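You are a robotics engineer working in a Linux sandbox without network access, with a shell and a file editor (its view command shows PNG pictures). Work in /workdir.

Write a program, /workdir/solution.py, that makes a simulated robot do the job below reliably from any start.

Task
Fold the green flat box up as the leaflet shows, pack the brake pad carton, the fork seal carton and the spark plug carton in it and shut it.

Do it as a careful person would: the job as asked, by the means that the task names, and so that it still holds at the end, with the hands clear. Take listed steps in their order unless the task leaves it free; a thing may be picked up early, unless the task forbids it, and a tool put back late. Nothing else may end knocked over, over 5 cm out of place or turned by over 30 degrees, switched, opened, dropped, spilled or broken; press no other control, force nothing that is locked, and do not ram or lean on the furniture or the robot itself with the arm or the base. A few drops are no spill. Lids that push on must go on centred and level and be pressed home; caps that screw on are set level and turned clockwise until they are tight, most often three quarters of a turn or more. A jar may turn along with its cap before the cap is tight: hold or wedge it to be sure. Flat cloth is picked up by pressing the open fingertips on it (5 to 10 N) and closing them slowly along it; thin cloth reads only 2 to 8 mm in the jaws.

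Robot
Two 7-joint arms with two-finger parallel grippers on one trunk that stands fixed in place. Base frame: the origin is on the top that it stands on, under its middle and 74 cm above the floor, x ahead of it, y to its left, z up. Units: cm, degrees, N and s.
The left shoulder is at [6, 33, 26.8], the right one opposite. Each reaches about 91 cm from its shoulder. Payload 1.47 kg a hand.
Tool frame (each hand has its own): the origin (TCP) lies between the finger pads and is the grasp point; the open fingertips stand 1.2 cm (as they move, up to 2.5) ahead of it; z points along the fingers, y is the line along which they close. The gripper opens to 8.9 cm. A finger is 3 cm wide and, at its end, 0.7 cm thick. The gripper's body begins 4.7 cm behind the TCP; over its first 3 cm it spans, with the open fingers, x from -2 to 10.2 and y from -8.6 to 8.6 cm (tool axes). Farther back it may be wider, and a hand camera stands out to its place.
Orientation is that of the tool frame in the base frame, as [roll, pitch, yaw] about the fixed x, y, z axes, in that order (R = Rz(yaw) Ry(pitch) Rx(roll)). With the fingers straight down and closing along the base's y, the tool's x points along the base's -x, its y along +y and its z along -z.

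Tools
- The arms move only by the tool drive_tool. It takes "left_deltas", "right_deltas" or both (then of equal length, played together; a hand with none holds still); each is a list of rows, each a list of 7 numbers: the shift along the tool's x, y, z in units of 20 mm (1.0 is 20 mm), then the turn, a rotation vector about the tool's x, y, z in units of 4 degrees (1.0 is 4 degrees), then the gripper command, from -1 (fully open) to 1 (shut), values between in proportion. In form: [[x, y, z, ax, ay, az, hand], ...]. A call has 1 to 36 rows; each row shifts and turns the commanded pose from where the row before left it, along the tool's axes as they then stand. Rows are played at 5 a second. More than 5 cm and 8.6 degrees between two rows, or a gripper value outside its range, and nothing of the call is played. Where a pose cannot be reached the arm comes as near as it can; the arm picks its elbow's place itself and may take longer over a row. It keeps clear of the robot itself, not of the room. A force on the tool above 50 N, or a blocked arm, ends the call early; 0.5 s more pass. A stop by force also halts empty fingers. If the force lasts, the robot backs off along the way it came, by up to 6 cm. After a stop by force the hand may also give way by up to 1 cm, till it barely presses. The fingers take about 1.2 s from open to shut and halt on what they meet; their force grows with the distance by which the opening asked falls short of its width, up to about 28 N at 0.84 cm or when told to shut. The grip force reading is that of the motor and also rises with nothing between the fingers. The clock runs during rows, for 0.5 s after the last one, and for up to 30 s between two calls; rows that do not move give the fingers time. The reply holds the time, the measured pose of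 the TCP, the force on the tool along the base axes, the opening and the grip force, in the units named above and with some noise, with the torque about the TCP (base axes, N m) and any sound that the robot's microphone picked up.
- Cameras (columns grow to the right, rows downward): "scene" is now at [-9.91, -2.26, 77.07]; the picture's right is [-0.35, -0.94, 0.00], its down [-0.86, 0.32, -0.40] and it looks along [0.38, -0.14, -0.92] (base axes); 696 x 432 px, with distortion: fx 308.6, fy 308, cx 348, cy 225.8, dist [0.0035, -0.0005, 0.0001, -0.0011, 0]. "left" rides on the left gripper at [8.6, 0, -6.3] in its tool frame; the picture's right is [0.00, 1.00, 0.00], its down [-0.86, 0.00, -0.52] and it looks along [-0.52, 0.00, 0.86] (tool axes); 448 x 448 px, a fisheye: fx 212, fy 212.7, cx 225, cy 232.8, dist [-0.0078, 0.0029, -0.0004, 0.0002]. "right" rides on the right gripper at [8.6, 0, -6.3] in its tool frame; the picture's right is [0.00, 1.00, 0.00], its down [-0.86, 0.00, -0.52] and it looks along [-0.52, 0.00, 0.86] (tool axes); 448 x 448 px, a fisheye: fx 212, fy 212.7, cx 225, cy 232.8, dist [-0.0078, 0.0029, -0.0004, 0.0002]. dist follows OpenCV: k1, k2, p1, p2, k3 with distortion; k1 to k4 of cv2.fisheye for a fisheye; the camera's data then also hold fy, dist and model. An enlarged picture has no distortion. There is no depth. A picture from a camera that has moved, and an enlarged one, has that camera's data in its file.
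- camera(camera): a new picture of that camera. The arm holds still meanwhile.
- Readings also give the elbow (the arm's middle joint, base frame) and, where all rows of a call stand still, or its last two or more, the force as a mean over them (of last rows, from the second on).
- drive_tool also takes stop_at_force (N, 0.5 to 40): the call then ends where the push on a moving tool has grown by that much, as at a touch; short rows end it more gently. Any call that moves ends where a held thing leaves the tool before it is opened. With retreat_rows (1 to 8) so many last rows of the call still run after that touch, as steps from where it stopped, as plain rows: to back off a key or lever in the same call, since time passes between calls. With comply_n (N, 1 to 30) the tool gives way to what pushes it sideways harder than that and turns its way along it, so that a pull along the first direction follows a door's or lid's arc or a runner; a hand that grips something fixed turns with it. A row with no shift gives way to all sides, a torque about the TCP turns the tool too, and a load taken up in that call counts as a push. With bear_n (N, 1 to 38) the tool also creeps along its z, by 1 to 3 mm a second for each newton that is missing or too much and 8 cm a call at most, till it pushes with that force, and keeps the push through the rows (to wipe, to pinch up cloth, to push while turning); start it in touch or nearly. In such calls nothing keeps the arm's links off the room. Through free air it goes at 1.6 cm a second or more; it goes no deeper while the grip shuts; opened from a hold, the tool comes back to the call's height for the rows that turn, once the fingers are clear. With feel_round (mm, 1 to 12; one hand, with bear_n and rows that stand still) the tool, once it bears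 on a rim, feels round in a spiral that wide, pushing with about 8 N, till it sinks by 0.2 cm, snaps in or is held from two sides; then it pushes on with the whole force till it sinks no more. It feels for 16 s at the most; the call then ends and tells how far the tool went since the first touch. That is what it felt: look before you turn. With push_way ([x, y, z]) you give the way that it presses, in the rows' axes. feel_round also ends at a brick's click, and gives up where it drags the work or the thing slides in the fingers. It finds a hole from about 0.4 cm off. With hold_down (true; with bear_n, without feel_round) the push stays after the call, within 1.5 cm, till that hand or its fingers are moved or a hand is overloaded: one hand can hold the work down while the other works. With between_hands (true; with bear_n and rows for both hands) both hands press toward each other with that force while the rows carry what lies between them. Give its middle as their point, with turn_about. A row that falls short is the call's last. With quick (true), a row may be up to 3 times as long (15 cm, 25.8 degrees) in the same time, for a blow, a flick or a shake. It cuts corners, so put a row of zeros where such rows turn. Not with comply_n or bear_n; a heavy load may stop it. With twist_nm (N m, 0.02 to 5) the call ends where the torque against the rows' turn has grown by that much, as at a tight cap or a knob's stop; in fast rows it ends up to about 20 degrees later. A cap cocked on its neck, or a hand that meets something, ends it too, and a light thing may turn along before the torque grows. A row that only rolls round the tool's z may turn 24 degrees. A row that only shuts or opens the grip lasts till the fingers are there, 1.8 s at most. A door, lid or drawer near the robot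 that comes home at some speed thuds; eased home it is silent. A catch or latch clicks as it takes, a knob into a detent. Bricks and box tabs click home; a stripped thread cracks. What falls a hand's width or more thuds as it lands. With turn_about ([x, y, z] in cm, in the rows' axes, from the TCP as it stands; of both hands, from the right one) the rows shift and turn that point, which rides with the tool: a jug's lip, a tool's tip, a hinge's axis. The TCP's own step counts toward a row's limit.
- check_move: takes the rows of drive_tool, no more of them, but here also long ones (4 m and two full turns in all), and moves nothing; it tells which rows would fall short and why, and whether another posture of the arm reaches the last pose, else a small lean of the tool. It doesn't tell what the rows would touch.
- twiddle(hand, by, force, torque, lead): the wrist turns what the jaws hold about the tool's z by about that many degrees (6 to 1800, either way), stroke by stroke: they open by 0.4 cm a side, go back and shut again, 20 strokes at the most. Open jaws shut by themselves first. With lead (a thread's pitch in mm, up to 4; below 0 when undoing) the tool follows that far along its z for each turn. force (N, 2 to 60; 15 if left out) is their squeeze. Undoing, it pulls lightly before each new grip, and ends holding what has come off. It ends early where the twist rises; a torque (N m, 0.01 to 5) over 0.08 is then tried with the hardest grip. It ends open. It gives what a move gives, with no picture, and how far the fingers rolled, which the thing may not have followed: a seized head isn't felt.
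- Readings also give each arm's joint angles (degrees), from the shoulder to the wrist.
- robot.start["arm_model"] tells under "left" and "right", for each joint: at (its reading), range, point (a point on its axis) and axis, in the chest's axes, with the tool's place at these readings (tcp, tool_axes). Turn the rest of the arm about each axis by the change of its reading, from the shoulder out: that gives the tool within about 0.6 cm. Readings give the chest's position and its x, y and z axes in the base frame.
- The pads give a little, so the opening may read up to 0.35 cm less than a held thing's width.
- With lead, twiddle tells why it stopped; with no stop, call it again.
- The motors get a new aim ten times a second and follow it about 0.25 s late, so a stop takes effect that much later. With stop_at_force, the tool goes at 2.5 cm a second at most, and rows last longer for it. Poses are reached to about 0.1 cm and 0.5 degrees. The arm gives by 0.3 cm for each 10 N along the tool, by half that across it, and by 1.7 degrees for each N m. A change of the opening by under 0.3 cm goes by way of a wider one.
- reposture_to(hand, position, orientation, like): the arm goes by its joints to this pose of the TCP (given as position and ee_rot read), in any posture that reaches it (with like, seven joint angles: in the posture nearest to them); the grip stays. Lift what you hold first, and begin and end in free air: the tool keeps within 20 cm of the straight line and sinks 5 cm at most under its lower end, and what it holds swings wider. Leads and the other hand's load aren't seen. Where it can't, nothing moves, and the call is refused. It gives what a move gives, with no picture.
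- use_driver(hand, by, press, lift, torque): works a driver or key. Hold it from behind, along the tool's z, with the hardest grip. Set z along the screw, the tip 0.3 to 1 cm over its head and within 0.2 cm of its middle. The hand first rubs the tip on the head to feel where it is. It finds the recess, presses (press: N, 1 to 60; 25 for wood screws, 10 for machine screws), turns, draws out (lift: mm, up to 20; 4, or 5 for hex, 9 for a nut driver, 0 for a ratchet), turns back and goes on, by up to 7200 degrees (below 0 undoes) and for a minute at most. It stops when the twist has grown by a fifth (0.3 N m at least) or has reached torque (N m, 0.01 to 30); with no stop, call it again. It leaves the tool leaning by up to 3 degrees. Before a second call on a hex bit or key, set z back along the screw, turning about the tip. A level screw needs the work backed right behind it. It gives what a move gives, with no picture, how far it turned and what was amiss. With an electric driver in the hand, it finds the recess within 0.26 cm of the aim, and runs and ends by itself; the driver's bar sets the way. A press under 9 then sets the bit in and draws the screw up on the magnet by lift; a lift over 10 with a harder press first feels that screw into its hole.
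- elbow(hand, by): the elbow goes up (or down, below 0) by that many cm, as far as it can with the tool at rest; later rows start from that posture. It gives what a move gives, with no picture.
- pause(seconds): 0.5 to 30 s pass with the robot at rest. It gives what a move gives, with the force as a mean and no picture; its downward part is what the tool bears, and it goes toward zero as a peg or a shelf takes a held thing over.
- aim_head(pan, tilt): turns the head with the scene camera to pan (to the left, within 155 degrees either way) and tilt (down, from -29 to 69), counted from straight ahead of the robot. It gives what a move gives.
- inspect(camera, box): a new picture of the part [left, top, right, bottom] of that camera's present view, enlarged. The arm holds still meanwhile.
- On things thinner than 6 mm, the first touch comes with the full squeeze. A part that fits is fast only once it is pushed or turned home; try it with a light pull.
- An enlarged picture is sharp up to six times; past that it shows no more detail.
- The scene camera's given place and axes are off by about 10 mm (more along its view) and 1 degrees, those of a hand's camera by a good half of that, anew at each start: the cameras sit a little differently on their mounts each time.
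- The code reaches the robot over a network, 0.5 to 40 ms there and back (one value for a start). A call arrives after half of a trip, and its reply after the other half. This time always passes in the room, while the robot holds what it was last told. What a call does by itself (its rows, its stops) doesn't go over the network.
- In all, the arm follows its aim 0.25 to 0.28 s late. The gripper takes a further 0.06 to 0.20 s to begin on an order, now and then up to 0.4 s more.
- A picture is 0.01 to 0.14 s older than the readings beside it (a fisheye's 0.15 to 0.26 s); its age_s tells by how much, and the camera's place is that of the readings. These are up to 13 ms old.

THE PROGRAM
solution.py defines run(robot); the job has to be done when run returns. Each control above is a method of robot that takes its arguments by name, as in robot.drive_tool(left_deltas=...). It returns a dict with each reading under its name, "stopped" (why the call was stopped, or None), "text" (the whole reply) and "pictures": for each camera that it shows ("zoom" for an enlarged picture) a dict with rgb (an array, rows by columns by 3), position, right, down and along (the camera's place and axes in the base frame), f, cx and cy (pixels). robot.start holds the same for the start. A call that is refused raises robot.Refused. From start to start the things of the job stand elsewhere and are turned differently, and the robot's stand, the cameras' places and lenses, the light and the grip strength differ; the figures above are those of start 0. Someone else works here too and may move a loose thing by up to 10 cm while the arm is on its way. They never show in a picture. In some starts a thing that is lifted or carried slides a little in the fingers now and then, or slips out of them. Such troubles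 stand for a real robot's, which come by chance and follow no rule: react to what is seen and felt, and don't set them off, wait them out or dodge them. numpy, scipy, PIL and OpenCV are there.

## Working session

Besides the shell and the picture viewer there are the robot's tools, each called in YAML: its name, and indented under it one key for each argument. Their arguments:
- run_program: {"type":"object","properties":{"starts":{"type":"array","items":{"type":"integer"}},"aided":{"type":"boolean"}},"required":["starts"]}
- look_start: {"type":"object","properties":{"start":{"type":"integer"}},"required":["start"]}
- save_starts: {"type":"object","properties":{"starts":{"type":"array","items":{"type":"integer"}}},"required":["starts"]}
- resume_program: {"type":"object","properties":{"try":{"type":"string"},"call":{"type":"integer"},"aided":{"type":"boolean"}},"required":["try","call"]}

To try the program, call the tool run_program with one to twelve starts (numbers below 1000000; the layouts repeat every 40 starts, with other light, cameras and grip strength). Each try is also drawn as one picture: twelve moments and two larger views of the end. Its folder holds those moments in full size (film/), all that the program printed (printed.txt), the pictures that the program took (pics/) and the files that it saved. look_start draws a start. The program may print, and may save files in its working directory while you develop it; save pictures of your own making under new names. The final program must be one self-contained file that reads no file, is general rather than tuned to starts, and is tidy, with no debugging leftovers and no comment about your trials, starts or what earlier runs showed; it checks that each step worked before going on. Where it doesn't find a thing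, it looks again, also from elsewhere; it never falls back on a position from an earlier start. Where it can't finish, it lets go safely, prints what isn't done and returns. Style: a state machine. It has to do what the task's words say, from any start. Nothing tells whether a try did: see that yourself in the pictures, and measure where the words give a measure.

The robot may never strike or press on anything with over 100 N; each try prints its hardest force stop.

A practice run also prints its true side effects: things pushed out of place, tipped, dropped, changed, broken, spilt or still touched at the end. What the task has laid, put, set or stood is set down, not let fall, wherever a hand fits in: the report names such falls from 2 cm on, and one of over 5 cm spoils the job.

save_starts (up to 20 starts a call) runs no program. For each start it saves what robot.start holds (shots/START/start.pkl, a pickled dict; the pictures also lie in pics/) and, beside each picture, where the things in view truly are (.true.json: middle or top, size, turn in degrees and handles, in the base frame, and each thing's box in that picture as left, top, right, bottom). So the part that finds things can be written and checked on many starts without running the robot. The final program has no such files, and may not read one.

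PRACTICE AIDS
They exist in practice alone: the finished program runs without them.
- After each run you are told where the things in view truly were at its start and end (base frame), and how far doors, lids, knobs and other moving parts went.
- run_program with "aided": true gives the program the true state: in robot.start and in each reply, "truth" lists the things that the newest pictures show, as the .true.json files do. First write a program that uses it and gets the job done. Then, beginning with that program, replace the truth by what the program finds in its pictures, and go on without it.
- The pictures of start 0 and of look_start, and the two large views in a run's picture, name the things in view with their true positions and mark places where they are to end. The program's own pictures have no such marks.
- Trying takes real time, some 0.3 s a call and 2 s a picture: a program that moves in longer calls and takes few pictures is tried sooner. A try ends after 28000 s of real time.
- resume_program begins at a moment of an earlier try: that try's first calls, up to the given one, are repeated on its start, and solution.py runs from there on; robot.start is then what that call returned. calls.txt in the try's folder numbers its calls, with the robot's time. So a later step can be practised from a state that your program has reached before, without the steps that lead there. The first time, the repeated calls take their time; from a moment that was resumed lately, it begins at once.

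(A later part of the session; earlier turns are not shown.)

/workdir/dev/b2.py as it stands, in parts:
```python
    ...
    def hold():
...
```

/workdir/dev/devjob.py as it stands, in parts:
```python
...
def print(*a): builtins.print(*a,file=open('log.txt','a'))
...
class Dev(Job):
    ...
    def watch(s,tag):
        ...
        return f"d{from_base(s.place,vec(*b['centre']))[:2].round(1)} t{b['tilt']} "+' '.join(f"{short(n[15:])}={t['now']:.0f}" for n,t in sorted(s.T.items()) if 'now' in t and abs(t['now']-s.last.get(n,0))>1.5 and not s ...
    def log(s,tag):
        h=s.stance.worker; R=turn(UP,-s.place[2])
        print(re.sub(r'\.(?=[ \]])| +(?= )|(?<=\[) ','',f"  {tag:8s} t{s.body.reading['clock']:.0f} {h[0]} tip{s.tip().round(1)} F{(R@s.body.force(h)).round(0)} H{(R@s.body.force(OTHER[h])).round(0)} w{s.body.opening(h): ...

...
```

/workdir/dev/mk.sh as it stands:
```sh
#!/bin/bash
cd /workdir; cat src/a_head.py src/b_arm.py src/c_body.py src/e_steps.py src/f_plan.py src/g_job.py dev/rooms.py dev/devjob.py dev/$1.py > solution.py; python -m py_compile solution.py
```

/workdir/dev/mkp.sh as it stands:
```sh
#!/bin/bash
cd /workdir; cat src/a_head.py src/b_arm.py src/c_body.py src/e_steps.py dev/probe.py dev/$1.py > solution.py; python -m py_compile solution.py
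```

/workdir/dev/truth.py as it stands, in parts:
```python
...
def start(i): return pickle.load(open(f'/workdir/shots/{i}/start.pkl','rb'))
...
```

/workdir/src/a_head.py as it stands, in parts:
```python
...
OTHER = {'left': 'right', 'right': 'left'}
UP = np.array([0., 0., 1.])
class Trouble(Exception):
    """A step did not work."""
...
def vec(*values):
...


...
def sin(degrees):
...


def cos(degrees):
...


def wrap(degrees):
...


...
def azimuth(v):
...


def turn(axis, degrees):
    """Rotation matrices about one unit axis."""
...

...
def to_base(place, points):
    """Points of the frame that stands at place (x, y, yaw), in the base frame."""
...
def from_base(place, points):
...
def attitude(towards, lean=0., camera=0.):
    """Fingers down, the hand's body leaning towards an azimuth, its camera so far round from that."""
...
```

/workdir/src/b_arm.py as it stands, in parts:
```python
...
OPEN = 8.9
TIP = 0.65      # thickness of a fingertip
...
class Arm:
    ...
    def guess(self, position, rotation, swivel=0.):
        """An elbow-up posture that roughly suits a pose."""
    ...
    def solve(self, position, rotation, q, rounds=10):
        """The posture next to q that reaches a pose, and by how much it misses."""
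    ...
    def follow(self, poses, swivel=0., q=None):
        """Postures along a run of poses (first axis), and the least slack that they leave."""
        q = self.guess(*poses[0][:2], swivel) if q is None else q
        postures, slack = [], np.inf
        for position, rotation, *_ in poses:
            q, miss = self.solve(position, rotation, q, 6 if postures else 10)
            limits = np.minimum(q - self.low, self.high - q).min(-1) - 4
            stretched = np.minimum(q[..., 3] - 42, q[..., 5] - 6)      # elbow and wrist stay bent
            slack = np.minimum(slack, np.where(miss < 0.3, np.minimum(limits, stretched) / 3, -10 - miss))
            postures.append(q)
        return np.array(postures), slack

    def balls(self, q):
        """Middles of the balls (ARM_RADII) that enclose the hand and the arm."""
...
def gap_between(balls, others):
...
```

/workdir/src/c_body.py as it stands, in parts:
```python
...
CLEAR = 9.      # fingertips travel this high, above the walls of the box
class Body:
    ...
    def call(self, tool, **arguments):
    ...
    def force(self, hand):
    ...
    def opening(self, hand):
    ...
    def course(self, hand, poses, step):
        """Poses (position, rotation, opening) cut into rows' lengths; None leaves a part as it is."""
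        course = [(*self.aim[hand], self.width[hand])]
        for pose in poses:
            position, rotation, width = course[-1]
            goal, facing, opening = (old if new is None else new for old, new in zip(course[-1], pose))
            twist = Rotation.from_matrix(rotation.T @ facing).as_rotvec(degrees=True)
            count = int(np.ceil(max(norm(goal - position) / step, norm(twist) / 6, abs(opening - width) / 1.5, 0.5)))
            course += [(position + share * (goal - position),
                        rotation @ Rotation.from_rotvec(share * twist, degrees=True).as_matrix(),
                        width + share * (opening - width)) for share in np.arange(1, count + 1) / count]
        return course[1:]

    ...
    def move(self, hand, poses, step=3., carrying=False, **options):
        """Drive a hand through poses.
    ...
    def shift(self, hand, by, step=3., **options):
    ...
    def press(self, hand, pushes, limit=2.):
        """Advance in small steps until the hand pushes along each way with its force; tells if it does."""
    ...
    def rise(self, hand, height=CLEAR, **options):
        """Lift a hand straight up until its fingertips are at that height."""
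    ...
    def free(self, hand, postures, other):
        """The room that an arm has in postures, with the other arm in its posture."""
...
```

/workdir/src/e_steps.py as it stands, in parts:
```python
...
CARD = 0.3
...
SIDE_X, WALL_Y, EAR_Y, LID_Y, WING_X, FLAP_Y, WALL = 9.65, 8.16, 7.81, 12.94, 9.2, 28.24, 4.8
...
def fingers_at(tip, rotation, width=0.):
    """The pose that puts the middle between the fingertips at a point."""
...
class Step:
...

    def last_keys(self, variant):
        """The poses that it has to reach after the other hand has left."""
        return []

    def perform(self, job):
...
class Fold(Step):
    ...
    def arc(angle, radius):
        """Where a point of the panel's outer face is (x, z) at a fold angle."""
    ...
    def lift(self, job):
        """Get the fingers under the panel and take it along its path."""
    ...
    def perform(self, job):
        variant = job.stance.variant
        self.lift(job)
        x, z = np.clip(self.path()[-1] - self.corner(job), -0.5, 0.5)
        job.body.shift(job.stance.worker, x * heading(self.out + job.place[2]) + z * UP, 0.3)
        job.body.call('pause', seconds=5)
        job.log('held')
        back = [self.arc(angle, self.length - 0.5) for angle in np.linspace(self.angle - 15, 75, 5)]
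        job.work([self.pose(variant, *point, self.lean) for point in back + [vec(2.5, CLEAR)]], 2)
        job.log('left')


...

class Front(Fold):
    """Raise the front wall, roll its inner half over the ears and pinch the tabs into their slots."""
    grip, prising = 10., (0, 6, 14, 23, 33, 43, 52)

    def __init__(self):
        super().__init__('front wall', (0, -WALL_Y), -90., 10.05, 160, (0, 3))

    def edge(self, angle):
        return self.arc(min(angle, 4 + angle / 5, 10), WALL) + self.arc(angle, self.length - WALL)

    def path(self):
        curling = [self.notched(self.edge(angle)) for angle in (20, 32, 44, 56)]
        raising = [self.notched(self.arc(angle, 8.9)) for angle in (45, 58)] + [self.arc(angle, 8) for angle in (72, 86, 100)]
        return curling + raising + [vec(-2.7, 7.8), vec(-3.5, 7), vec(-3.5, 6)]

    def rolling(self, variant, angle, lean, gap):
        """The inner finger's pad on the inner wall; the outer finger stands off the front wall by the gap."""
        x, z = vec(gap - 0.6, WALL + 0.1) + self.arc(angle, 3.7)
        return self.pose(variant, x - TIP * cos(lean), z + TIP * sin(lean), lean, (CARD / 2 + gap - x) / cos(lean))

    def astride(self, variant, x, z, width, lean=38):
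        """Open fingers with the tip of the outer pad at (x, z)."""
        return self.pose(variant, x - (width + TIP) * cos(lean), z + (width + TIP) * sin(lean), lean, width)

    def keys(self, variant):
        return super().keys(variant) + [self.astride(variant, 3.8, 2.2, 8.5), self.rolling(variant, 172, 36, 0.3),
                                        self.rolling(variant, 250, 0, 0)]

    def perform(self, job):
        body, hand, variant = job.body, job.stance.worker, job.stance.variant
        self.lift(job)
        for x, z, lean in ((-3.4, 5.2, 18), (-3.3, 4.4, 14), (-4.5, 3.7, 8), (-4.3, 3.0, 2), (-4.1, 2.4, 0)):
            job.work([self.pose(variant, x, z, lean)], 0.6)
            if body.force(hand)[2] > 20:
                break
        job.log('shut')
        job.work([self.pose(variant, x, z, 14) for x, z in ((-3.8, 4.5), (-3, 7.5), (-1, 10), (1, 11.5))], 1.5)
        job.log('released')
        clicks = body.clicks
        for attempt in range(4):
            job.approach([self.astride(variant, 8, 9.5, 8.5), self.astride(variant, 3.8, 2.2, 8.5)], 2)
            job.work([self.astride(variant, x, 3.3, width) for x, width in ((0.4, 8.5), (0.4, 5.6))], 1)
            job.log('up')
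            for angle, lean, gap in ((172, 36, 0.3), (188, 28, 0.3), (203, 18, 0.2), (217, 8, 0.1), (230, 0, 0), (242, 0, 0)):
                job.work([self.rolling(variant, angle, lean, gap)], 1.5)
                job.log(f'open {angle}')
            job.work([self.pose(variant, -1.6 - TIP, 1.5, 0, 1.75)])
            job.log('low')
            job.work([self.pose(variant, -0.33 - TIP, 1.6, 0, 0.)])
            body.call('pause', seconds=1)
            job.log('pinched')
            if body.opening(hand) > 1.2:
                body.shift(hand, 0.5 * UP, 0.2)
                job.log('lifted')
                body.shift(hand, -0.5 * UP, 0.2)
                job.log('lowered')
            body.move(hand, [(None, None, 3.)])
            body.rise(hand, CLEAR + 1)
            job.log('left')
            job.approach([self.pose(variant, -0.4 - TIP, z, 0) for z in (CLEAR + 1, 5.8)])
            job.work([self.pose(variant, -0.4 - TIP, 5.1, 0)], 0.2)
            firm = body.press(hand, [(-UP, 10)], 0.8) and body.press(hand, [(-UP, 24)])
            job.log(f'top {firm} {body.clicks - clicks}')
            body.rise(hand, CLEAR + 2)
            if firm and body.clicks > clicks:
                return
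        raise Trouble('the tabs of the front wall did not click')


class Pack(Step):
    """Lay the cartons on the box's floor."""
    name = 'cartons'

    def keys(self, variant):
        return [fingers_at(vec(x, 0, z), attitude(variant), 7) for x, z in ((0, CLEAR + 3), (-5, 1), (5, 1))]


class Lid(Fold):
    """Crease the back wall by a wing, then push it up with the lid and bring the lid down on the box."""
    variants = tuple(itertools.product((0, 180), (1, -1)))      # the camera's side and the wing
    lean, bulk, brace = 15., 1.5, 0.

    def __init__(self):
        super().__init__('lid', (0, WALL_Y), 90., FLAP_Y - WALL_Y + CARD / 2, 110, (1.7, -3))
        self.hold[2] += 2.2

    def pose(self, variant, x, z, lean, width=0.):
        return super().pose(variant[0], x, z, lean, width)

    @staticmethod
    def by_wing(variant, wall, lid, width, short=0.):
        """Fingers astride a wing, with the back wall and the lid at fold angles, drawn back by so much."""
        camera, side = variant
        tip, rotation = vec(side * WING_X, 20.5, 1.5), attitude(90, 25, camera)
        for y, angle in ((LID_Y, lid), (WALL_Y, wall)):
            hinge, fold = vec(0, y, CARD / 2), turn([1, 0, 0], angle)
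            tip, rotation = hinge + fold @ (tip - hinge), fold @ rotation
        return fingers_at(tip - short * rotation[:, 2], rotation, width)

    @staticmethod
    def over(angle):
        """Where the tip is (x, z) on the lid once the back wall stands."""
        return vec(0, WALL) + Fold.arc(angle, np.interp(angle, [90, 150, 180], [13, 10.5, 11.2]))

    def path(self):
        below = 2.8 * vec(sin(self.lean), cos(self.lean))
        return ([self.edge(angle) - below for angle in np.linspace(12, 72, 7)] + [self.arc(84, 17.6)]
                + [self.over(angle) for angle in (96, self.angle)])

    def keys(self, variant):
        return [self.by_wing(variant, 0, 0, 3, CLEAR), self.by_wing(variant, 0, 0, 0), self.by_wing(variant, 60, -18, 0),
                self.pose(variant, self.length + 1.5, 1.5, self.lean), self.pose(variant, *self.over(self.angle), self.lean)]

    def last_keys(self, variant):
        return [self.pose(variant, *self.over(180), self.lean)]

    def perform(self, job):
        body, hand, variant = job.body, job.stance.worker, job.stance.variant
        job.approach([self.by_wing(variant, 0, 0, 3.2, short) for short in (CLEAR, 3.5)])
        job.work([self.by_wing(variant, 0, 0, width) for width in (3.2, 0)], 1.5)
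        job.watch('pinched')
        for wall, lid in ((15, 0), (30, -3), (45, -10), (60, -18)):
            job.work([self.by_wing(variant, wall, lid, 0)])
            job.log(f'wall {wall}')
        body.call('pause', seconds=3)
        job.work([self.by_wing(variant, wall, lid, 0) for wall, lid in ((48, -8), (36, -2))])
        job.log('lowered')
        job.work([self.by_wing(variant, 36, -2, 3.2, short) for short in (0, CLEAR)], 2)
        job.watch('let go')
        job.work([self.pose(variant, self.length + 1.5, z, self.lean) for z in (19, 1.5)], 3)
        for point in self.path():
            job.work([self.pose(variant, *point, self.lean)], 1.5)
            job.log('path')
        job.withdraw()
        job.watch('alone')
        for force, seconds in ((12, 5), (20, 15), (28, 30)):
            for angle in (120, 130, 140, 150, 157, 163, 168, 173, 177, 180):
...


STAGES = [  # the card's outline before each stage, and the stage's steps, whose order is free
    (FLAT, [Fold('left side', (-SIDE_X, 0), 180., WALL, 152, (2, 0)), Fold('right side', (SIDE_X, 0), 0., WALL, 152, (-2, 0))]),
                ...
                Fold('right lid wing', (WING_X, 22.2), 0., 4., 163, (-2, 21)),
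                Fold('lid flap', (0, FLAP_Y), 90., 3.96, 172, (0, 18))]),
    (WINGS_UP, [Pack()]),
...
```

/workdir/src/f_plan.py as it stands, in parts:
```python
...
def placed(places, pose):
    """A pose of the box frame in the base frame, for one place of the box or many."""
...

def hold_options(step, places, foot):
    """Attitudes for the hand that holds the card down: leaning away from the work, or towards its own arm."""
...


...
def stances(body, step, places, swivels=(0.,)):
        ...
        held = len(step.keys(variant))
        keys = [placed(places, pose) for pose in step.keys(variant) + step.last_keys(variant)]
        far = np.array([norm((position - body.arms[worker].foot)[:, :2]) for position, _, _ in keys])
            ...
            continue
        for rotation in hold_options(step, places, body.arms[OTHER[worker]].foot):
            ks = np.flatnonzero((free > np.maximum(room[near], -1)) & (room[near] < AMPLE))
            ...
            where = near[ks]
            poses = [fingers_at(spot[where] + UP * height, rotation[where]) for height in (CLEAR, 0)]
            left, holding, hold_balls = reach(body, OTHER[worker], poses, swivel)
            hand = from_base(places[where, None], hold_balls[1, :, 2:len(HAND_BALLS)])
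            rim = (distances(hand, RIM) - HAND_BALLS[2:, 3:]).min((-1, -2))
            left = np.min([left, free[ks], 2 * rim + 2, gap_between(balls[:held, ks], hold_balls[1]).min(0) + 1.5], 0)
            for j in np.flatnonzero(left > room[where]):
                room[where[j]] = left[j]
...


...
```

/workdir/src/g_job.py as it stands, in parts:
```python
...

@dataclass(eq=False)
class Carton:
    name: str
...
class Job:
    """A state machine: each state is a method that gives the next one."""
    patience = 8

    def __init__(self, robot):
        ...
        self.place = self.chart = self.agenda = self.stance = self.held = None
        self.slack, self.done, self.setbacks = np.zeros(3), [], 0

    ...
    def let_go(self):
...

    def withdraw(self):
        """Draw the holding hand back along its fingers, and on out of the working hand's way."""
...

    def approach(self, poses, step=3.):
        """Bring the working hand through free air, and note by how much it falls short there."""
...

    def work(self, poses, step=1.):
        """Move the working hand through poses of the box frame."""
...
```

```bash
cd /workdir; for d in runs/055_start48 runs/055_start88; do echo $d; grep -n -A60 "fold front wall" $d/log.txt | cut -c1-150 | head -75; done
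```

```text
runs/055_start48
39:t356 #221 == fold front wall [  33.1  -18.  -152. ]
40- edge t384 r tip[-0.1 -18.7 0.1] F[3 -9 3] H[0 6 12] | d[0 0.1] LS=85
41- lost 52 t391 r tip[-0.1 -15.4 5.1] F[-0 -0 -0] H[0 5 13] | d[-0 0.1] WT=14
42- set t396 r tip[ 0.1 -20.4 0.4] F[1 -1 -0] H[-0 5 13] | d[-0 0.1] 
43- felt 160 -0.1 t406 r tip[0.1 -5.1 5.7] F[-0 1 0] H[0 4 14] | d[-0 0.1] WT=19
44- edge t413 r tip[-0.3 -19.2 0.3] F[ 1 -11 4] H[1 4 14] | d[-0.1 0 ] WT=22
45- prised t422 r tip[-0.2 -14.4 5 ] F[0 -3 0] H[1 3 13] | d[-0 0.1] FW=16 IW=11 WT=62
46- set t427 r tip[ 0.1 -19.8 0.8] F[-0 -0 -0] H[-0 4 14] | d[-0.1 0 ] FW=1 IW=1 WT=28
47- felt 160 4.9 t436 r tip[-0.2 -5.3 5.9] F[-2 1 6] H[-0 4 14] | d[-0.1 0 ] FW=77 IW=13 LFE=88 RFE=88 RS=85 WT=78
48- shut t441 r tip[-0.4 -4.6 2.7] F[-2 3 7] H[0 3 13] | d[-0.1 0 ] FW=85 IW=72 LFE=89 LS=91 RS=91 WT=68
49- released t444 r tip[-0.2 -9.9 11.3] F[0 0 0] H[1 2 15] | d[0 0] FW=44 IW=34 LFE=84 LS=85 RFE=84 RS=88 WT=46
50- up t448 r tip[-0.2 -6.5 5.2] F[2 -4 0] H[-0 0 15] w5.7 | d[0 0] FW=82 LFE=88 RFE=89 RS=86
51- open 172 t450 r tip[-0.2 -6.7 4.4] F[0 -7 -1] H[-1 2 14] w5.8 | d[0 0] FW=73 IW=40 LFE=87 WT=50
52- open 188 t451 r tip[-0.2 -6.7 3.8] F[3 -7 5] H[0 3 13] w5.3 | d[-0 0.1] FW=71 IW=49 WT=55
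53- open 203 t452 r tip[-0.2 -6.7 3.4] F[-1 -6 -1] H[-0 3 14] w4.9 | d[-0 0.1] IW=61 LS=87 WT=53
54- open 217 t453 r tip[-0.2 -6.6 2.9] F[0 -4 3] H[-1 3 14] w4.8 | d[-0 0.1] FW=78 IW=77 LFE=88 RS=88 WT=44
55- open 230 t454 r tip[-0.2 -6.6 2.7] F[-1 -2 2] H[0 4 13] w4.5 | d[0 0.1] FW=82 IW=98 WT=28
56- open 242 t455 r tip[-0.2 -6.7 2.5] F[-2 6 5] H[0 1 14] w4.3 | d[0 0] IW=103 WT=25
57- low t456 r tip[-0 -7.4 1.6] F[-1 -4 0] H[1 -0 15] w2.0 | d[0.1 -0 ] FW=89 IW=97 LFE=90 WT=67
58- pinched t459 r tip[-0.1 -7.8 1.6] F[2 -2 0] H[0 2 14] w0.9 | d[0.1 0 ] IW=110 WT=70
59- left t461 r tip[-0.1 -7.7 9.9] F[1 -1 -0] H[1 3 15] w3.0 | d[0.1 0 ] 
60- top True 0 t467 r tip[-0.2 -7.7 5.3] F[8 3 21] H[1 2 14] | d[0.1 -0 ] FW=51 IW=69 LFE=85 RFE=85 WT=50
61- up t474 r tip[-0.1 -6.4 5.4] F[0 -1 -2] H[1 1 14] w5.6 | d[0.1 -0 ] FW=83 IW=61 LFE=88 LS=84 RFE=89 WT=46
62- open 172 t475 r tip[-0.1 -6.6 4.4] F[1 -4 1] H[-0 1 15] w5.5 | d[0.1 -0 ] FW=77
63- open 188 t476 r tip[-0 -6.6 3.7] F[-1 -1 -0] H[0 1 15] w4.6 | d[0.1 -0 ] FW=80 IW=63
64- open 203 t478 r tip[-0.1 -6.6 3.3] F[1 -1 1] H[1 1 14] w4.5 | d[0.1 -0 ] IW=70 LS=86 WT=49
65- open 217 t479 r tip[-0.1 -6.6 3 ] F[-1 -0 1] H[0 1 15] w3.8 | d[0.1 -0 ] FW=85 IW=74 WT=54
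66- open 230 t481 r tip[0 -6.9 2.7] F[-2 -0 1] H[-1 1 14] w3.3 | d[0.1 -0 ] FW=87 IW=82 WT=57
67- open 242 t482 r tip[0.1 -7.2 2.3] F[-0 -0 2] H[0 2 15] w2.6 | d[0.1 -0 ] IW=87 WT=63
68- low t483 r tip[0 -7.5 1.8] F[1 4 -1] H[1 1 15] w1.8 | d[0.1 -0 ] FW=89 IW=100
69- pinched t486 r tip[-0 -7.9 1.8] F[-1 3 -1] H[0 -1 16] w0.9 | d[0.1 -0 ] IW=112 LS=88 WT=69
70- left t489 r tip[-0.1 -7.8 9.8] F[-0 0 0] H[-1 -1 16] w3.0 | d[0 -0.1] FW=52 IW=63 LFE=84 LS=85 RFE=85 WT=47
71- top True 0 t494 r tip[-0.2 -7.9 5.1] F[9 4 27] H[0 -2 15] | d[0 -0.1] FW=50 IW=72 LFE=87 LS=89 WT=49
72- up t500 r tip[0.1 -6.5 5.2] F[1 -2 0] H[0 -0 16] w5.6 | d[0 -0.1] FW=83 IW=62 LFE=88 LS=84 RFE=89 WT=46
73- open 172 t502 r tip[0.1 -6.7 4.3] F[-1 -3 -0] H[0 -1 16] w5.5 | d[0 -0.1] FW=78
74- open 188 t503 r tip[0.2 -6.7 3.7] F[-0 -3 -0] H[0 -2 15] w5.2 | d[0.1 -0 ] FW=76 RS=86
75- open 203 t504 r tip[0.2 -6.6 3.3] F[-1 -4 1] H[0 0 15] w4.7 | d[0.1 -0 ] FW=78 IW=84 LS=86 WT=35
76- open 217 t505 r tip[0.2 -6.7 2.8] F[2 -2 2] H[1 1 15] w4.2 | d[0.1 -0 ] FW=82 IW=98 LS=88 RS=88 WT=30
77- open 230 t506 r tip[0.2 -6.8 2.5] F[2 2 0] H[-0 -0 14] w3.9 | d[0.1 -0 ] FW=85 IW=114 WT=21
78- open 242 t507 r tip[0.1 -7.2 2.1] F[-1 -1 2] H[0 -0 16] w2.7 | d[0.1 -0 ] FW=88 IW=94 WT=58
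79-   STOP row 1 (right hand): the held thing left the tool; the commanded pose is no
80- low t510 r tip[0.2 -7.4 1.7] F[2 -2 -2] H[-0 5 13] w1.9 | d[0 0] IW=100 WT=64
81- pinched t512 r tip[0 -7.9 1.8] F[4 -2 1] H[0 2 13] w0.9 | d[-0 -0.1] FW=90 IW=110 WT=70
82- left t515 r tip[0.1 -8 9.9] F[-1 1 0] H[-1 1 16] w3.0 | d[0 -0.1] FW=52 IW=64 LFE=84 LS=85 RFE=85 WT=47
83- top True 0 t520 r tip[-0.3 -7.7 5 ] F[10 1 24] H[-0 1 15] | d[0 -0.1] FW=53 IW=73 LFE=88 LS=90 RFE=88 RS=90 WT=49
84- up t526 r tip[-0 -6.4 5.1] F[1 -1 1] H[-0 -0 16] w5.6 | d[0 -0.1] FW=84 IW=63 LS=84 RS=87 WT=46
85- open 172 t527 r tip[-0.1 -6.5 4.1] F[-1 -3 -1] H[-0 0 16] w5.5 | d[0 -0.1] FW=80
86- open 188 t529 r tip[-0 -6.7 3.5] F[1 -3 -0] H[0 -0 15] w5.2 | d[0 -0.1] FW=75
87- open 203 t530 r tip[-0.1 -6.6 3.1] F[1 -6 1] H[-0 0 16] w4.7 | d[0 -0.1] FW=78 IW=84 LS=86 WT=35
88- open 217 t531 r tip[-0 -6.7 2.7] F[1 -2 -1] H[-1 1 15] w4.2 | d[0 -0.1] FW=82 IW=99 LS=88 RS=88 WT=29
89-   STOP row 2 (right hand): the held thing left the tool; the commanded pose is no
90- open 230 t534 r tip[-0.1 -6.8 2.4] F[-0 -3 2] H[-1 0 16] w3.1 | d[0 0] FW=89 IW=84 LFE=91 LS=86 RFE=90 WT=58
91- open 242 t535 r tip[-0 -7.1 1.9] F[-1 -1 2] H[-1 0 16] w2.7 | d[0 0] IW=90 WT=62
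92- low t536 r tip[-0 -7.5 1.7] F[-0 -2 3] H[-1 -0 15] w1.8 | d[0 0] IW=99 WT=67
93- pinched t539 r tip[-0 -7.9 1.6] F[-0 -1 0] H[0 -0 15] w0.9 | d[0 0] IW=110 LS=88 WT=70
94- left t542 r tip[0.1 -8 10.1] F[-1 1 1] H[-1 0 16] w3.1 | d[0 0] IW=108
95- top True 0 t547 r tip[-0.1 -7.9 5.2] F[8 -0 24] H[-1 -0 16] | d[0 0] 
96-fold: the tabs of the front wall did not click
97:t549 #365 == fold front wall [  33.   -17.9 -152. ]
98- edge t570 r tip[-0.2 -17.1 0.1] F[1 -1 -0] H[0 3 13] | d[0 0] FW=52 IW=64 LFE=84 LS=85 RFE=85 WT=46
99- set t574 r tip[ 0 -20 0.6] F[-0 0 0] H[1 4 13] | d[0 0] 
100- felt 160 0.1 t583 r tip[-0.1 -5.4 5.9] F[0 0 0] H[-0 3 14] | d[0 0] 
101- edge t597 r tip[-0.1 -17.4 0.1] F[0 -2 2] H[1 3 14] | d[0 0] 
102- set t601 r tip[ 0.1 -20.3 0.5] F[-0 -0 0] H[1 1 13] | d[0 0] 
103- felt 160 -0.2 t610 r tip[-0.2 -5.2 5.8] F[0 0 -0] H[-0 2 15] | d[0 0] 
104- edge t624 r tip[-0.3 -17.2 0.1] F[-0 -2 3] H[1 2 14] | d[-0 -0.1] 
105- set t627 r tip[-0.2 -20.1 0.7] F[1 0 -1] H[0 2 14] | d[-0 -0.1] 
106- felt 160 -0.2 t637 r tip[0 -5.4 5.8] F[1 -0 -0] H[-0 2 15] | d[-0 -0.1] 
107- edge t651 r tip[-0.2 -17.3 0.1] F[-0 -2 2] H[-0 1 13] | d[-0 -0.1] 
108- set t655 r tip[-0.1 -20 0.6] F[0 -0 -0] H[0 1 15] | d[-0 -0.1] 
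109- felt 160 0.0 t665 r tip[0.1 -5.2 5.8] F[-0 -1 0] H[1 1 15] | d[-0 -0.1] 
110-fold: the front wall did not come off the table
111:t668 #449 == fold front wall [  32.9  -17.7 -152. ]
112- edge t688 r tip[ 0.1 -16.8 0 ] F[1 -2 2] H[0 4 13] | d[0 0] 
113- set t692 r tip[ 0.2 -19.8 0.7] F[0 -0 0] H[1 4 14] | d[-0 -0.1] 
runs/055_start88
34:t309 #197 == fold front wall [  33.   -17.8 -152. ]
35- edge t340 r tip[-0.3 -18.9 0.1] F[ 2 -10 5] H[-0 5 13] | d[-0 -0.1] 
36- lost 52 t347 r tip[-0.2 -15.8 4.9] F[-0 -0 0] H[0 5 13] | d[0 0] WT=15
37- set t352 r tip[-0.2 -20 0.8] F[-0 -0 0] H[0 5 13] | d[-0 -0.1] 
38- felt 160 0.1 t362 r tip[0.2 -5.2 5.8] F[-0 0 0] H[1 3 13] | d[-0 -0.1] WT=18
39- edge t369 r tip[-0.1 -19.5 0.1] F[1 -9 2] H[-0 3 13] | d[-0 -0.1] 
40- prised t377 r tip[ 0.1 -14.9 4.9] F[-1 -2 0] H[-0 4 13] | d[-0 -0.1] FW=12 IW=12 WT=64
41- set t382 r tip[ 0 -20 0.7] F[0 0 2] H[-0 4 13] | d[-0 -0.1] FW=-0 IW=1 WT=29
42- felt 160 4.2 t392 r tip[0 -5.3 6 ] F[-1 -1 4] H[0 3 15] | d[-0 -0.1] FW=78 IW=12 LFE=89 RFE=88 WT=76
43- shut t396 r tip[-0.2 -4.6 2.7] F[-3 3 4] H[0 3 13] | d[-0 -0.1] FW=84 IW=76 LS=90 RS=90 WT=61
44- released t399 r tip[-0 -9.9 11.4] F[1 1 -0] H[-1 2 14] | d[-0 -0.2] FW=44 IW=37 LFE=83 LS=86 RFE=85 RS=88 WT=46
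45- up t404 r tip[-0.1 -6.5 5.1] F[-1 -3 -0] H[-1 1 14] w5.6 | d[-0 -0.2] FW=84 LFE=89 LS=84 RFE=89
46- open 172 t405 r tip[-0.1 -6.9 4.1] F[1 -7 -1] H[1 2 14] w5.8 | d[-0 -0.1] FW=70 IW=42 LFE=86 RFE=87
47- open 188 t406 r tip[-0.1 -6.9 3.5] F[3 -8 2] H[-0 6 12] w5.2 | d[-0 0.1] FW=65 IW=52 WT=51
48- open 203 t408 r tip[-0.1 -6.7 3.2] F[1 -4 2] H[1 5 12] w5.0 | d[-0 0.1] FW=71 IW=65 RS=86 WT=45
49- open 217 t409 r tip[-0.1 -6.6 2.8] F[-1 -3 0] H[0 4 12] w4.8 | d[0 0] FW=76 IW=78 WT=38
50- open 230 t410 r tip[-0.1 -6.8 2.5] F[-0 -4 0] H[-0 4 13] w4.7 | d[0 0] FW=79 IW=89 LFE=88 LS=87 WT=32
51- open 242 t411 r tip[-0.1 -6.8 2.5] F[5 5 13] H[-1 3 13] w4.7 | d[0 0] IW=90
52- low t412 r tip[-0.2 -7.1 1.8] F[-1 11 5] H[-0 -2 15] w4.4 | d[-0 -0.2] FW=82 IW=104 RFE=89 RS=88 WT=25
53- pinched t415 r tip[-0.1 -7.3 1.6] F[-4 12 -0] H[0 -8 18] w4.3 | d[0.1 -0.5] IW=108 LS=89
54- lifted t416 r tip[0.1 -7.4 1.8] F[-4 12 -3] H[ 1 -10 19] w4.2 | d[0.3 -0.6] WT=22
55- lowered t418 r tip[0.1 -7.4 1.6] F[3 10 2] H[1 -9 20] w4.2 | d[0.3 -0.6] IW=110
56- left t420 r tip[0.3 -7.7 9.3] F[-2 6 -14] H[3 0 28] w4.5 | d[0.4 -2.6] t27 BW=27 FW=64 IW=98
57- top False 0 t426 r tip[-0.1 -7.7 4.1] F[ 3 -19 2] H[-1 11 16] w4.5 | d[-0 -1.8] t8 BW=8 FW=82 IW=100 LFE=107 LS=92 RFE=107 RS=92 WT=18
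58- up t432 r tip[0.1 -5.9 4.8] F[1 -2 9] H[1 1 14] w5.8 | d[0.1 -3.7] BW=5 IW=62 LFE=89 LS=87 L=-2 RFE=89 RS=89 WT=62
59- open 172 t433 r tip[0.1 -5.7 4.2] F[6 6 23] H[-0 1 16] w5.2 | d[0.1 -3.7] FW=87 IW=69 LS=89 WT=79
60- open 188 t435 r tip[0 -5.9 3.3] F[3 -0 14] H[-0 1 14] w4.9 | d[0.1 -3.7] IW=72 WT=83
61- open 203 t436 r tip[0.2 -5.6 2.5] F[1 2 -0] H[-0 0 15] w4.4 | d[0.1 -3.7] IW=82 WT=68
62- open 217 t438 r tip[0.2 -5.8 2.2] F[-0 2 0] H[-1 0 14] w3.8 | d[0.1 -3.7] IW=83 WT=62
63- open 230 t439 r tip[0.2 -6 1.8] F[0 1 1] H[-1 0 16] w3.3 | d[0.1 -3.7] WT=60
64- open 242 t440 r tip[0.3 -6.2 1.4] F[-0 2 0] H[1 0 15] w2.6 | d[0.1 -3.7] IW=86
65- low t441 r tip[0.3 -6.6 1.1] F[1 2 1] H[-1 1 15] w1.7 | d[0.1 -3.7] IW=88
66- pinched t444 r tip[0.4 -7 1.1] F[-1 3 1] H[1 -0 16] | d[0 -3.8] FW=84 IW=81 WT=54
67- left t446 r tip[0.2 -7 9.9] F[-0 0 0] H[-0 -4 16] w2.9 | d[0.1 -3.8] FW=49 IW=64 LFE=84 LS=86 RFE=86 WT=42
68- top False 0 t451 r tip[0 -7.8 4.2] F[-1 -1 -0] H[0 -1 16] | d[0.1 -3.8] 
69- up t457 r tip[0.2 -6.8 4.8] F[ 3 -11 2] H[-1 6 12] w6.0 | d[0.3 -1.5] BW=7 FW=91 IW=60 LFE=103 RFE=103 RS=87 WT=48
70- open 172 t458 r tip[0.2 -6.8 3.9] F[ 1 -11 0] H[-1 7 12] w5.9 | d[0.2 -1.5] 
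71- open 188 t460 r tip[0.1 -6.8 3.3] F[ 0 -12 1] H[-0 7 12] w5.6 | d[0.2 -1.3] t1 IW=67 WT=44
72- open 203 t461 r tip[0.1 -6.8 3 ] F[ 2 -14 5] H[-1 7 12] w5.2 | d[0.2 -0.5] IW=79 LFE=99 RFE=100 WT=41
73- open 217 t462 r tip[0 -6.8 2.6] F[ 1 -13 6] H[-0 7 11] w4.3 | d[0.1 0.2] IW=82 LFE=94 RFE=94 WT=60
74- open 230 t464 r tip[0 -6.9 2.4] F[ 1 -15 12] H[-0 7 12] w3.8 | d[0.1 0.8] IW=93 LFE=92 RFE=92 WT=69
75- open 242 t465 r tip[0 -7.1 2 ] F[-2 -12 10] H[-1 6 12] w3.6 | d[0.1 0.8] IW=99 LS=88 WT=72
76- low t466 r tip[0 -7.1 2 ] F[2 1 18] H[-2 6 13] w3.5 | d[0.1 0.8] 
77- pinched t468 r tip[0 -7.3 2 ] F[1 8 21] H[-1 5 13] w3.5 | d[0.1 0.6] 
78- lifted t470 r tip[0 -7.5 1.9] F[-2 0 5] H[0 5 12] w3.4 | d[0.1 0.6] IW=107 LFE=90 RFE=90 WT=69
79- lowered t471 r tip[0 -7.5 1.8] F[1 1 15] H[-1 7 13] w3.4 | d[0.1 0.6] 
80-   STOP row 3 (right hand): the held thing left the tool; the commanded pose is no
81- left t477 r tip[0 -7.4 9.9] F[0 -0 0] H[1 3 16] w3.0 | d[0.2 0.4] FW=52 IW=64 LFE=84 LS=86 RFE=86 WT=42
82- top True 0 t482 r tip[-0.1 -7.8 5.3] F[7 3 22] H[1 3 15] | d[0.2 0.4] IW=71 WT=46
83- up t488 r tip[-0.1 -6.4 5.1] F[0 -3 1] H[1 2 16] w5.6 | d[0.2 0.4] FW=77 IW=64 LFE=88 LS=84 RFE=88 WT=42
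84- open 172 t489 r tip[-0 -6.5 4.1] F[-1 -3 1] H[1 2 16] w5.5 | d[0.2 0.4] FW=71
85- open 188 t491 r tip[-0 -6.4 3.5] F[-1 -0 0] H[0 3 16] w4.9 | d[0.2 0.4] FW=73 IW=81 WT=34
86-   STOP row 1 (right hand): the held thing left the tool; the commanded pose is no
87- open 203 t493 r tip[0.1 -6.3 3.1] F[-3 -0 0] H[2 2 17] w4.9 | d[0.3 0.8] FW=67 IW=84 WT=23
88- open 217 t494 r tip[0.2 -6.4 2.8] F[-4 -0 -1] H[1 2 18] w4.7 | d[0.4 0.8] FW=72 IW=99 WT=15
89- open 230 t496 r tip[0.2 -6.5 2.4] F[-3 -0 -0] H[1 2 17] w4.7 | d[0.4 0.7] FW=74 IW=103 LS=88
90- open 242 t496 r tip[0.1 -6.6 2.5] F[2 7 8] H[1 -0 18] w4.7 | d[0.3 0.6] 
91- low t497 r tip[0 -6.8 2.4] F[5 15 16] H[1 -3 19] w4.7 | d[0.4 0.5] WT=17
92- pinched t500 r tip[-0.1 -7.1 2.4] F[3 19 16] H[1 -8 22] w4.7 | d[0.4 0.3] WT=19
93- lifted t501 r tip[0 -7.1 2.4] F[-7 15 0] H[2 -9 23] w4.7 | d[0.5 0.2] RS=89
94- lowered t502 r tip[0 -7.2 2.4] F[5 15 16] H[ 1 -10 22] w4.7 | d[0.5 0.2] FW=73
--
97:t506 #336 == fold front wall [  32.7  -18.4 -151. ]
98- edge t527 r tip[-0.2 -17 0.1] F[2 -2 3] H[-1 3 15] | d[-0 -0.1] FW=52 IW=62 LFE=84 LS=86 RFE=86 WT=31
99- set t531 r tip[-0 -19.8 0.6] F[0 0 -0] H[-1 2 17] | d[0 -0.1] 
100- felt 160 -0.1 t540 r tip[-0 -5.3 5.8] F[0 -0 -0] H[-0 2 16] | d[0 -0.1] 
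101- edge t552 r tip[-0.2 -17.1 0.1] F[1 -1 2] H[-0 1 15] | d[0 -0.1] 
102- set t556 r tip[-0.1 -20 0.8] F[-0 -1 0] H[-1 1 17] | d[0 -0.1] 
103- felt 160 -0.1 t565 r tip[0.1 -5.2 5.8] F[1 -1 -0] H[1 1 16] | d[-0 -0.2] 
104- edge t578 r tip[ 0 -16.9 0.1] F[1 -2 4] H[-0 1 17] | d[-0 -0.2] 
105- set t582 r tip[ 0.1 -20 0.8] F[-1 0 -1] H[-1 1 17] | d[-0 -0.2] 
106- felt 160 0.2 t591 r tip[-0 -5.2 5.8] F[-1 0 1] H[-1 0 16] | d[-0 -0.2] 
107- edge t606 r tip[-0 -17.1 0.1] F[1 -2 3] H[-0 1 15] | d[-0 -0.2] 
108- set t609 r tip[ 0.1 -20.1 0.7] F[1 0 0] H[-1 -1 17] | d[-0 -0.2] 
109- felt 160 -0.1 t619 r tip[0.1 -5.2 5.7] F[-0 0 0] H[-1 1 17] | d[-0 -0.2] 
```

```bash
cd /workdir; cp -r src old/src_0045; python - <<'E'
import re
def sub(f,a,b,n=1):
    s=open(f).read(); assert s.count(a)>=1,(f,a); open(f,'w').write(s.replace(a,b,n))
sub('src/b_arm.py',"""            q, miss = self.solve(position, rotation, q, 6 if postures else 10)
""","""            q, miss = self.solve(position, rotation, q, 6 if postures else 10)
            if not postures and fresh:
                q = np.concatenate([q[..., :6], wrap(q[..., 6:])], -1)
""")
sub('src/b_arm.py',"""        q = self.guess(*poses[0][:2], swivel) if q is None else q
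""","""        fresh = q is None
        q = self.guess(*poses[0][:2], swivel) if fresh else q
""")
sub('src/c_body.py',"""            course += [(position + share * (goal - position),
                        rotation @ Rotation.from_rotvec(share * twist, degrees=True).as_matrix(),
                        width + share * (opening - width)) for share in np.arange(1, count + 1) / count]
""","""            jumps = max(1, int(abs(opening - width) / 0.32))    # the gripper cannot make smaller changes directly
            course += [(position + share * (goal - position),
                        rotation @ Rotation.from_rotvec(share * twist, degrees=True).as_matrix(),
                        width + np.ceil(share * jumps) / jumps * (opening - width)) for share in np.arange(1, count + 1) / count]
""")
s=open('src/e_steps.py').read()
s=s.replace('''    def last_keys(self, variant):
        """The poses that it has to reach after the other hand has left."""
        return []
''','''    def pairs(self, variant):
        """Further poses of the working hand, each with the pose that the holding hand has then."""
        return []

    def holding(self, places, foot):
        """Attitudes for the holding hand: leaning away from the work, or towards its own arm."""
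        away = places[:, 2] + self.away
        inward = wrap(azimuth(foot - to_base(places, self.hold)) - away)
        return [attitude(away + np.clip(inward, -swing, swing), lean, camera) for swing, lean, camera in
                ((45, 28, 180), (90, 45, 180), (0, 22, 90), (0, 22, -90), (75, 28, 90), (75, 28, -90))]
''')
a=s.index('class Front(Fold)'); b=s.index('class Pack(Step)')
s=s[:a]+'''class Front(Fold):
    """Raise the front wall, roll its inner half over the ears and pinch the tabs into their slots."""
    grip, prising = 10., (0, 6, 14, 23, 33, 43)

    def __init__(self):
        super().__init__('front wall', (0, -WALL_Y), -90., 10.05, 160, (0, 3))

    def edge(self, angle):
        return self.arc(min(angle, 4 + angle / 5, 10), WALL) + self.arc(angle, self.length - WALL)

    def path(self):
        raising = [self.arc(angle, radius) for angle, radius in ((35, 7), (55, 6.9), (75, 6.8), (95, 6.6), (106, 6.6))]
        return [vec(8.6, 1.3), vec(7.4, 2.3)] + raising + [vec(-2.7, 7), vec(-3.5, 6.3)]

    def astride(self, variant, x, z, width, lean=38):
        """Open fingers with the tip of the outer pad at (x, z)."""
        return self.pose(variant, x - (width + TIP) * cos(lean), z + (width + TIP) * sin(lean), lean, width)

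    def rolling(self, variant):
        """The outer finger keeps the front wall upright while the inner one turns the inner wall down."""
        return [self.astride(variant, -0.05, z, width, lean) for z, width, lean in
                ((3.7, 3.7, 38), (3.4, 3.7, 28), (3.3, 3.35, 18), (3.2, 3., 8), (3., 2.55, 0), (2.4, 2.1, 0), (1.6, 1.7, 0))]

    def keys(self, variant):
        return super().keys(variant) + [self.astride(variant, 3.8, 2.2, 8.5)] + self.rolling(variant)[::6]

    def curl(self, job):
        """Give all three creases a set, so that the open fingers can span the wall."""
        variant = job.stance.variant
        self.lift(job)
        job.begun.add(self)
        for x, z, lean in ((-3.4, 5.2, 18), (-3.3, 4.4, 14), (-4.5, 3.7, 8), (-4.3, 3.0, 2), (-4.1, 2.4, 0)):
            job.work([self.pose(variant, x, z, lean)], 0.6)
            if job.body.force(job.stance.worker)[2] > 20:
                break
        job.log('shut')
        job.work([self.pose(variant, x, z, 14) for x, z in ((-3.8, 4.5), (-3, 7.5), (-1, 10), (1, 11.5))], 1.5)
        job.log('released')

    def roll(self, job):
        """Pinch the inner wall against the front wall and drag it down; tells if it got there."""
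        body, hand, variant = job.body, job.stance.worker, job.stance.variant
        job.approach([self.astride(variant, 8, 9.5, 8.5), self.astride(variant, 3.8, 2.2, 8.5)], 2)
        job.work([self.astride(variant, -0.05, 3.9, 8.5)], 1)
        job.log('up')
        for pose in self.rolling(variant):
            job.work([pose], 1.5)
            job.log('roll')
            if body.opening(hand) > pose[2] + 1.2:
                return False
        for width in job.squeezes:
            job.work([self.pose(variant, -0.35 - TIP - width / 2, 1.7, 0, width)])
            body.call('pause', seconds=1)
            job.log('pinched')
            if body.opening(hand) < 1.1:
                break
        else:
            return False
        body.press(hand, [(-UP, job.drag)], 0.9)
        job.log('dragged')
        return True

    def perform(self, job):
        body, hand, variant = job.body, job.stance.worker, job.stance.variant
        if self not in job.begun:
            self.curl(job)
        for _ in range(4):
            clicks, rolled = body.clicks, self.roll(job)
            body.move(hand, [(None, None, min(OPEN, max(3., body.opening(hand) + 1.5)))])
            body.rise(hand, CLEAR + 1)
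            job.log(f'left {rolled} {body.clicks - clicks}')
            if not rolled:
                continue
            job.approach([self.pose(variant, -0.4 - TIP, z, 0) for z in (CLEAR + 1, 5.8)])
            job.work([self.pose(variant, -0.4 - TIP, 5.1, 0)], 0.2)
            firm = body.press(hand, [(-UP, 10)], 0.8) and body.press(hand, [(-UP, 24)])
            job.log(f'top {firm} {body.clicks - clicks}')
            body.rise(hand, CLEAR + 2)
            if firm and body.clicks > clicks:
                return
        raise Trouble('the tabs of the front wall did not click')


'''+s[b:]
a=s.index('class Lid(Fold)'); b=s.index('STAGES = [')
s=s[:a]+'''class Lid(Fold):
    """Crease the back wall by a wing, push it up with the lid, and bring the lid down while the other hand tucks its flap in."""
    variants = (1, -1)      # the wing that is used
    lean, bulk, brace = 15., 1.5, 0.

    def __init__(self):
        super().__init__('lid', (0, WALL_Y), 90., FLAP_Y - WALL_Y + CARD / 2, 110, (1.7, -3))
        self.hold[2] += 2.2

    def pose(self, variant, x, z, lean, width=0.):
        return super().pose(0, x, z, lean, width)

    def holding(self, places, foot):
        return [attitude(places[:, 2] - 90, 20)]

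    @staticmethod
    def by_wing(side, wall, lid, width, short=0.):
        """Fingers astride a wing, with the back wall and the lid at fold angles, drawn back by so much."""
        tip, rotation = vec(side * WING_X, 20.5, 1.5), attitude(90, 20)
        for y, angle in ((LID_Y, lid), (WALL_Y, wall)):
            hinge, fold = vec(0, y, CARD / 2), turn([1, 0, 0], angle)
            tip, rotation = hinge + fold @ (tip - hinge), fold @ rotation
        return fingers_at(tip - short * rotation[:, 2], rotation, width)

    @staticmethod
    def in_front(y, z, lean=0.):
        """The holding hand before the box, with the edge of its tips that is next to the lid at (y, z)."""
        return fingers_at(vec(0, y - 1.5 * cos(lean), z - 1.5 * sin(lean)), attitude(-90, lean))

    def over(self, angle, radius):
        """Fingers on the lid, once the back wall stands; the lid is shut at 180 degrees."""
        x, z = vec(0, WALL) + self.arc(angle, radius)
        return self.pose(0, x, max(z, WALL + CARD + 3 * sin(self.lean) - 3 * cos(self.lean) * sin(180 - angle)), self.lean)

    def path(self):
        below = 2.8 * vec(sin(self.lean), cos(self.lean))
        return [self.edge(angle) - below for angle in np.linspace(12, 72, 7)] + [self.arc(84, 17.6)]

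    def keys(self, variant):
        return [self.by_wing(variant, 0, 0, 3, CLEAR), self.by_wing(variant, 0, 0, 0), self.by_wing(variant, 60, -18, 0),
                self.pose(variant, self.length + 2.5, 1.5, self.lean)]

    def pairs(self, variant):
        return [(self.over(110, 12), self.in_front(-7.1, 5.5, 20)), (self.over(172, 8), self.in_front(-7, 5.2)),
                (self.over(180, 11), self.in_front(-11, 6.4, 10))]

    def crease_wall(self, job):
        """Lift the lid by a wing until the back wall's crease has a set."""
        side = job.stance.variant
        job.approach([self.by_wing(side, 0, 0, 3.2, short) for short in (CLEAR, 3.5)])
        job.work([self.by_wing(side, 0, 0, width) for width in (3.2, 0)], 1.5)
        job.watch('pinched')
        job.work([self.by_wing(side, wall, lid, 0) for wall, lid in ((15, 0), (30, -3), (45, -10), (60, -18))])
        job.body.call('pause', seconds=2)
        job.log('wall')
        job.work([self.by_wing(side, wall, lid, 0) for wall, lid in ((48, -8), (36, -2))])
        job.work([self.by_wing(side, 36, -2, 3.2, short) for short in (0, CLEAR)], 2)
        job.log('let go')

    def stand_on_wall(self, job, poses):
        """Bring the holding hand down on the top of the front wall."""
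        body, holder = job.body, OTHER[job.stance.worker]
        lag = body.lag(holder)
        body.move(holder, [(position + lag, *rest) for position, *rest in (placed(job.place, pose) for pose in poses)], 0.6)
        body.shift(holder, -0.6 * UP, 0.15)
        body.press(holder, [(-UP, 14)], 1.)
        job.log('on wall', holder)

    def step_back(self, job, poses):
        holder = OTHER[job.stance.worker]
        job.body.shift(holder, 0.8 * UP)
        job.body.move(holder, [placed(job.place, pose) for pose in poses])

    def perform(self, job):
        body, hand = job.body, job.stance.worker
        self.crease_wall(job)
        body.shift(OTHER[hand], 4 * UP)
        self.step_back(job, [self.in_front(-7.1, 7.5, 20)])
        self.stand_on_wall(job, [self.in_front(-7.1, 5.85, 20)])
        job.work([self.pose(0, self.length + 2.5, z, self.lean) for z in (19, 1.5)], 3)
        job.work([self.pose(0, *point, self.lean) for point in self.path()], 1.5)
        job.log('raised')
        job.work([self.over(angle, radius) for angle, radius in ((96, 12.8), (110, 12), (122, 9.5), (135, 7))], 1.2)
        job.log('135')
        self.step_back(job, [self.in_front(-10.4, 6.6, 20), self.in_front(-10.4, 6.4)])
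        job.work([self.over(angle, radius) for angle, radius in ((147, 5.2), (157, 4.2))], 0.6)
        job.watch('157')
        self.stand_on_wall(job, [self.in_front(-9, 6.3), self.in_front(-6.8, 5.45)])
        job.watch('tucked')
        for angle, radius in ((159, 6), (162, 7), (165, 7.5), (168, 8), (171, 8), (174, 8)):
            job.work([self.over(angle, radius)], 0.5)
            job.log(f'{angle}')
            if body.force(hand)[2] > 16:
                break
        job.watch('entered')
        self.step_back(job, [self.in_front(-11, 6.4), self.in_front(-11, 6.4, 10)])
        job.log('alone')
        for radius in (9.5, 11):
            job.work([self.over(177, radius)], 0.5)
        body.press(hand, [(-UP, 12)], 1.2)
        job.log('pressed')
        body.call('pause', seconds=3)
        body.shift(hand, UP, 0.3)
        job.log('up 1')
        body.shift(hand, 3 * UP, 0.6)
        job.watch('up 4')
        job.let_go()
        body.call('pause', seconds=20)
        job.watch('later')


'''+s[b:]
s=s.replace("3.96, 172, (0, 18))","3.96, 112, (0, 18))")
s=s.replace("""        back = [self.arc(angle, self.length - 0.5) for angle in np.linspace(self.angle - 15, 75, 5)]
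        job.work([self.pose(variant, *point, self.lean) for point in back + [vec(2.5, CLEAR)]], 2)""",
"""        back = [self.arc(angle, self.length - 0.5) for angle in np.linspace(self.angle - 15, self.angle / 2 - 3, 5)]
        job.work([self.pose(variant, *point, self.lean) for point in back + [vec(back[-1][0] + 1.4, CLEAR)]], 2)""")
open('src/e_steps.py','w').write(s)

s=open('src/f_plan.py').read()
a=s.index('def hold_options'); b=s.index('@dataclass\nclass Stance')
s=s[:a]+s[b:]
s=s.replace("step.keys(variant) + step.last_keys(variant)]","step.keys(variant) + [pair[0] for pair in step.pairs(variant)]]")
s=s.replace("hold_options(step, places, body.arms[OTHER[worker]].foot)","step.holding(places, body.arms[OTHER[worker]].foot)")
s=s.replace("""for height in (CLEAR, 0)]
""","""for height in (CLEAR, 0)]
            poses += [placed(places[where], pair[1]) for pair in step.pairs(variant)]
""")
s=s.replace("""            left = np.min([left, free[ks], 2 * rim + 2, gap_between(balls[:held, ks], hold_balls[1]).min(0) + 1.5], 0)
""","""            gap = gap_between(balls[:, ks], hold_balls[[1] * held + list(range(2, len(poses)))]).min(0)
            left = np.min([left, free[ks], 2 * rim + 2, gap + 1.5], 0)
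""")
open('src/f_plan.py','w').write(s)
s=open('src/g_job.py').read()
s=s.replace("self.slack, self.done, self.setbacks = np.zeros(3), [], 0","self.slack, self.done, self.begun, self.setbacks = np.zeros(3), [], set(), 0")
a=s.index('    def withdraw'); b=s.index('    def approach')
s=s[:a]+s[b:]
s=s.replace("    patience = 8\n","    patience, squeezes, drag = 8, (0.5, 0.), 14\n")
open('src/g_job.py','w').write(s)
sub('dev/devjob.py',"""    def log(s,tag):
        h=s.stance.worker; R=turn(UP,-s.place[2])
""","""    def log(s,tag,other=None):
        h=s.stance.worker; R=turn(UP,-s.place[2])
        if other:
            p,Q=s.body.pose(other); tag+=str(from_base(s.place,p+Q[:,2]*2.45-Q[:,0]*1.5).round(1))
""")
E
export OMP_NUM_THREADS=1 OPENBLAS_NUM_THREADS=1; rm -f /tmp/chart*.pkl; (python dev/tplan.py 8 > /tmp/tp8.txt 2>&1 &  python dev/tplan.py 33 > /tmp/tp33.txt 2>&1; wait); cat /tmp/tp8.txt /tmp/tp33.txt; python -c "
import sys; sys.path.insert(0,'dev'); import truth
s=truth.start(8); print(s['arm_model']['left']['range'])"
```

```text
start 8 [45.3, -57.2] -42.0 133s 1s
   -> [ 36. -42. -42.] (6) RS:r2.8
   -> [ 36. -42. -82.] (5) LS:l3.7 RFE:r4.3 RBE:r3.3
   -> [  36.  -21. -132.] (13) LBE:r2.3 LFE:l3.8 FW:r2.6 RLW:r4.1
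   -> [  39.  -21. -182.] (7) LLW:r3.9 LF:r5.0 C:l6.8 L:r5.0
start 33 [48.3, -64.9] -75.0 110s 1s
   -> [ 36. -42. -75.] (9) LS:l3.7 RS:r3.7 RFE:r4.3 RBE:r3.2
   -> [  36.  -18. -135.] (15) LFE:l3.8 LBE:r2.7 FW:r2.1 RLW:r4.1
   -> [  39.  -18. -185.] (7) LLW:r4.0 LF:r5.7 C:l7.7 L:r5.0
[[-175.0, 175.0], [-116.0, 118.0], [-175.0, 175.0], [-3.0, 181.0], [-175.0, 175.0], [-95.0, 178.0], [-175.0, 175.0]]
```

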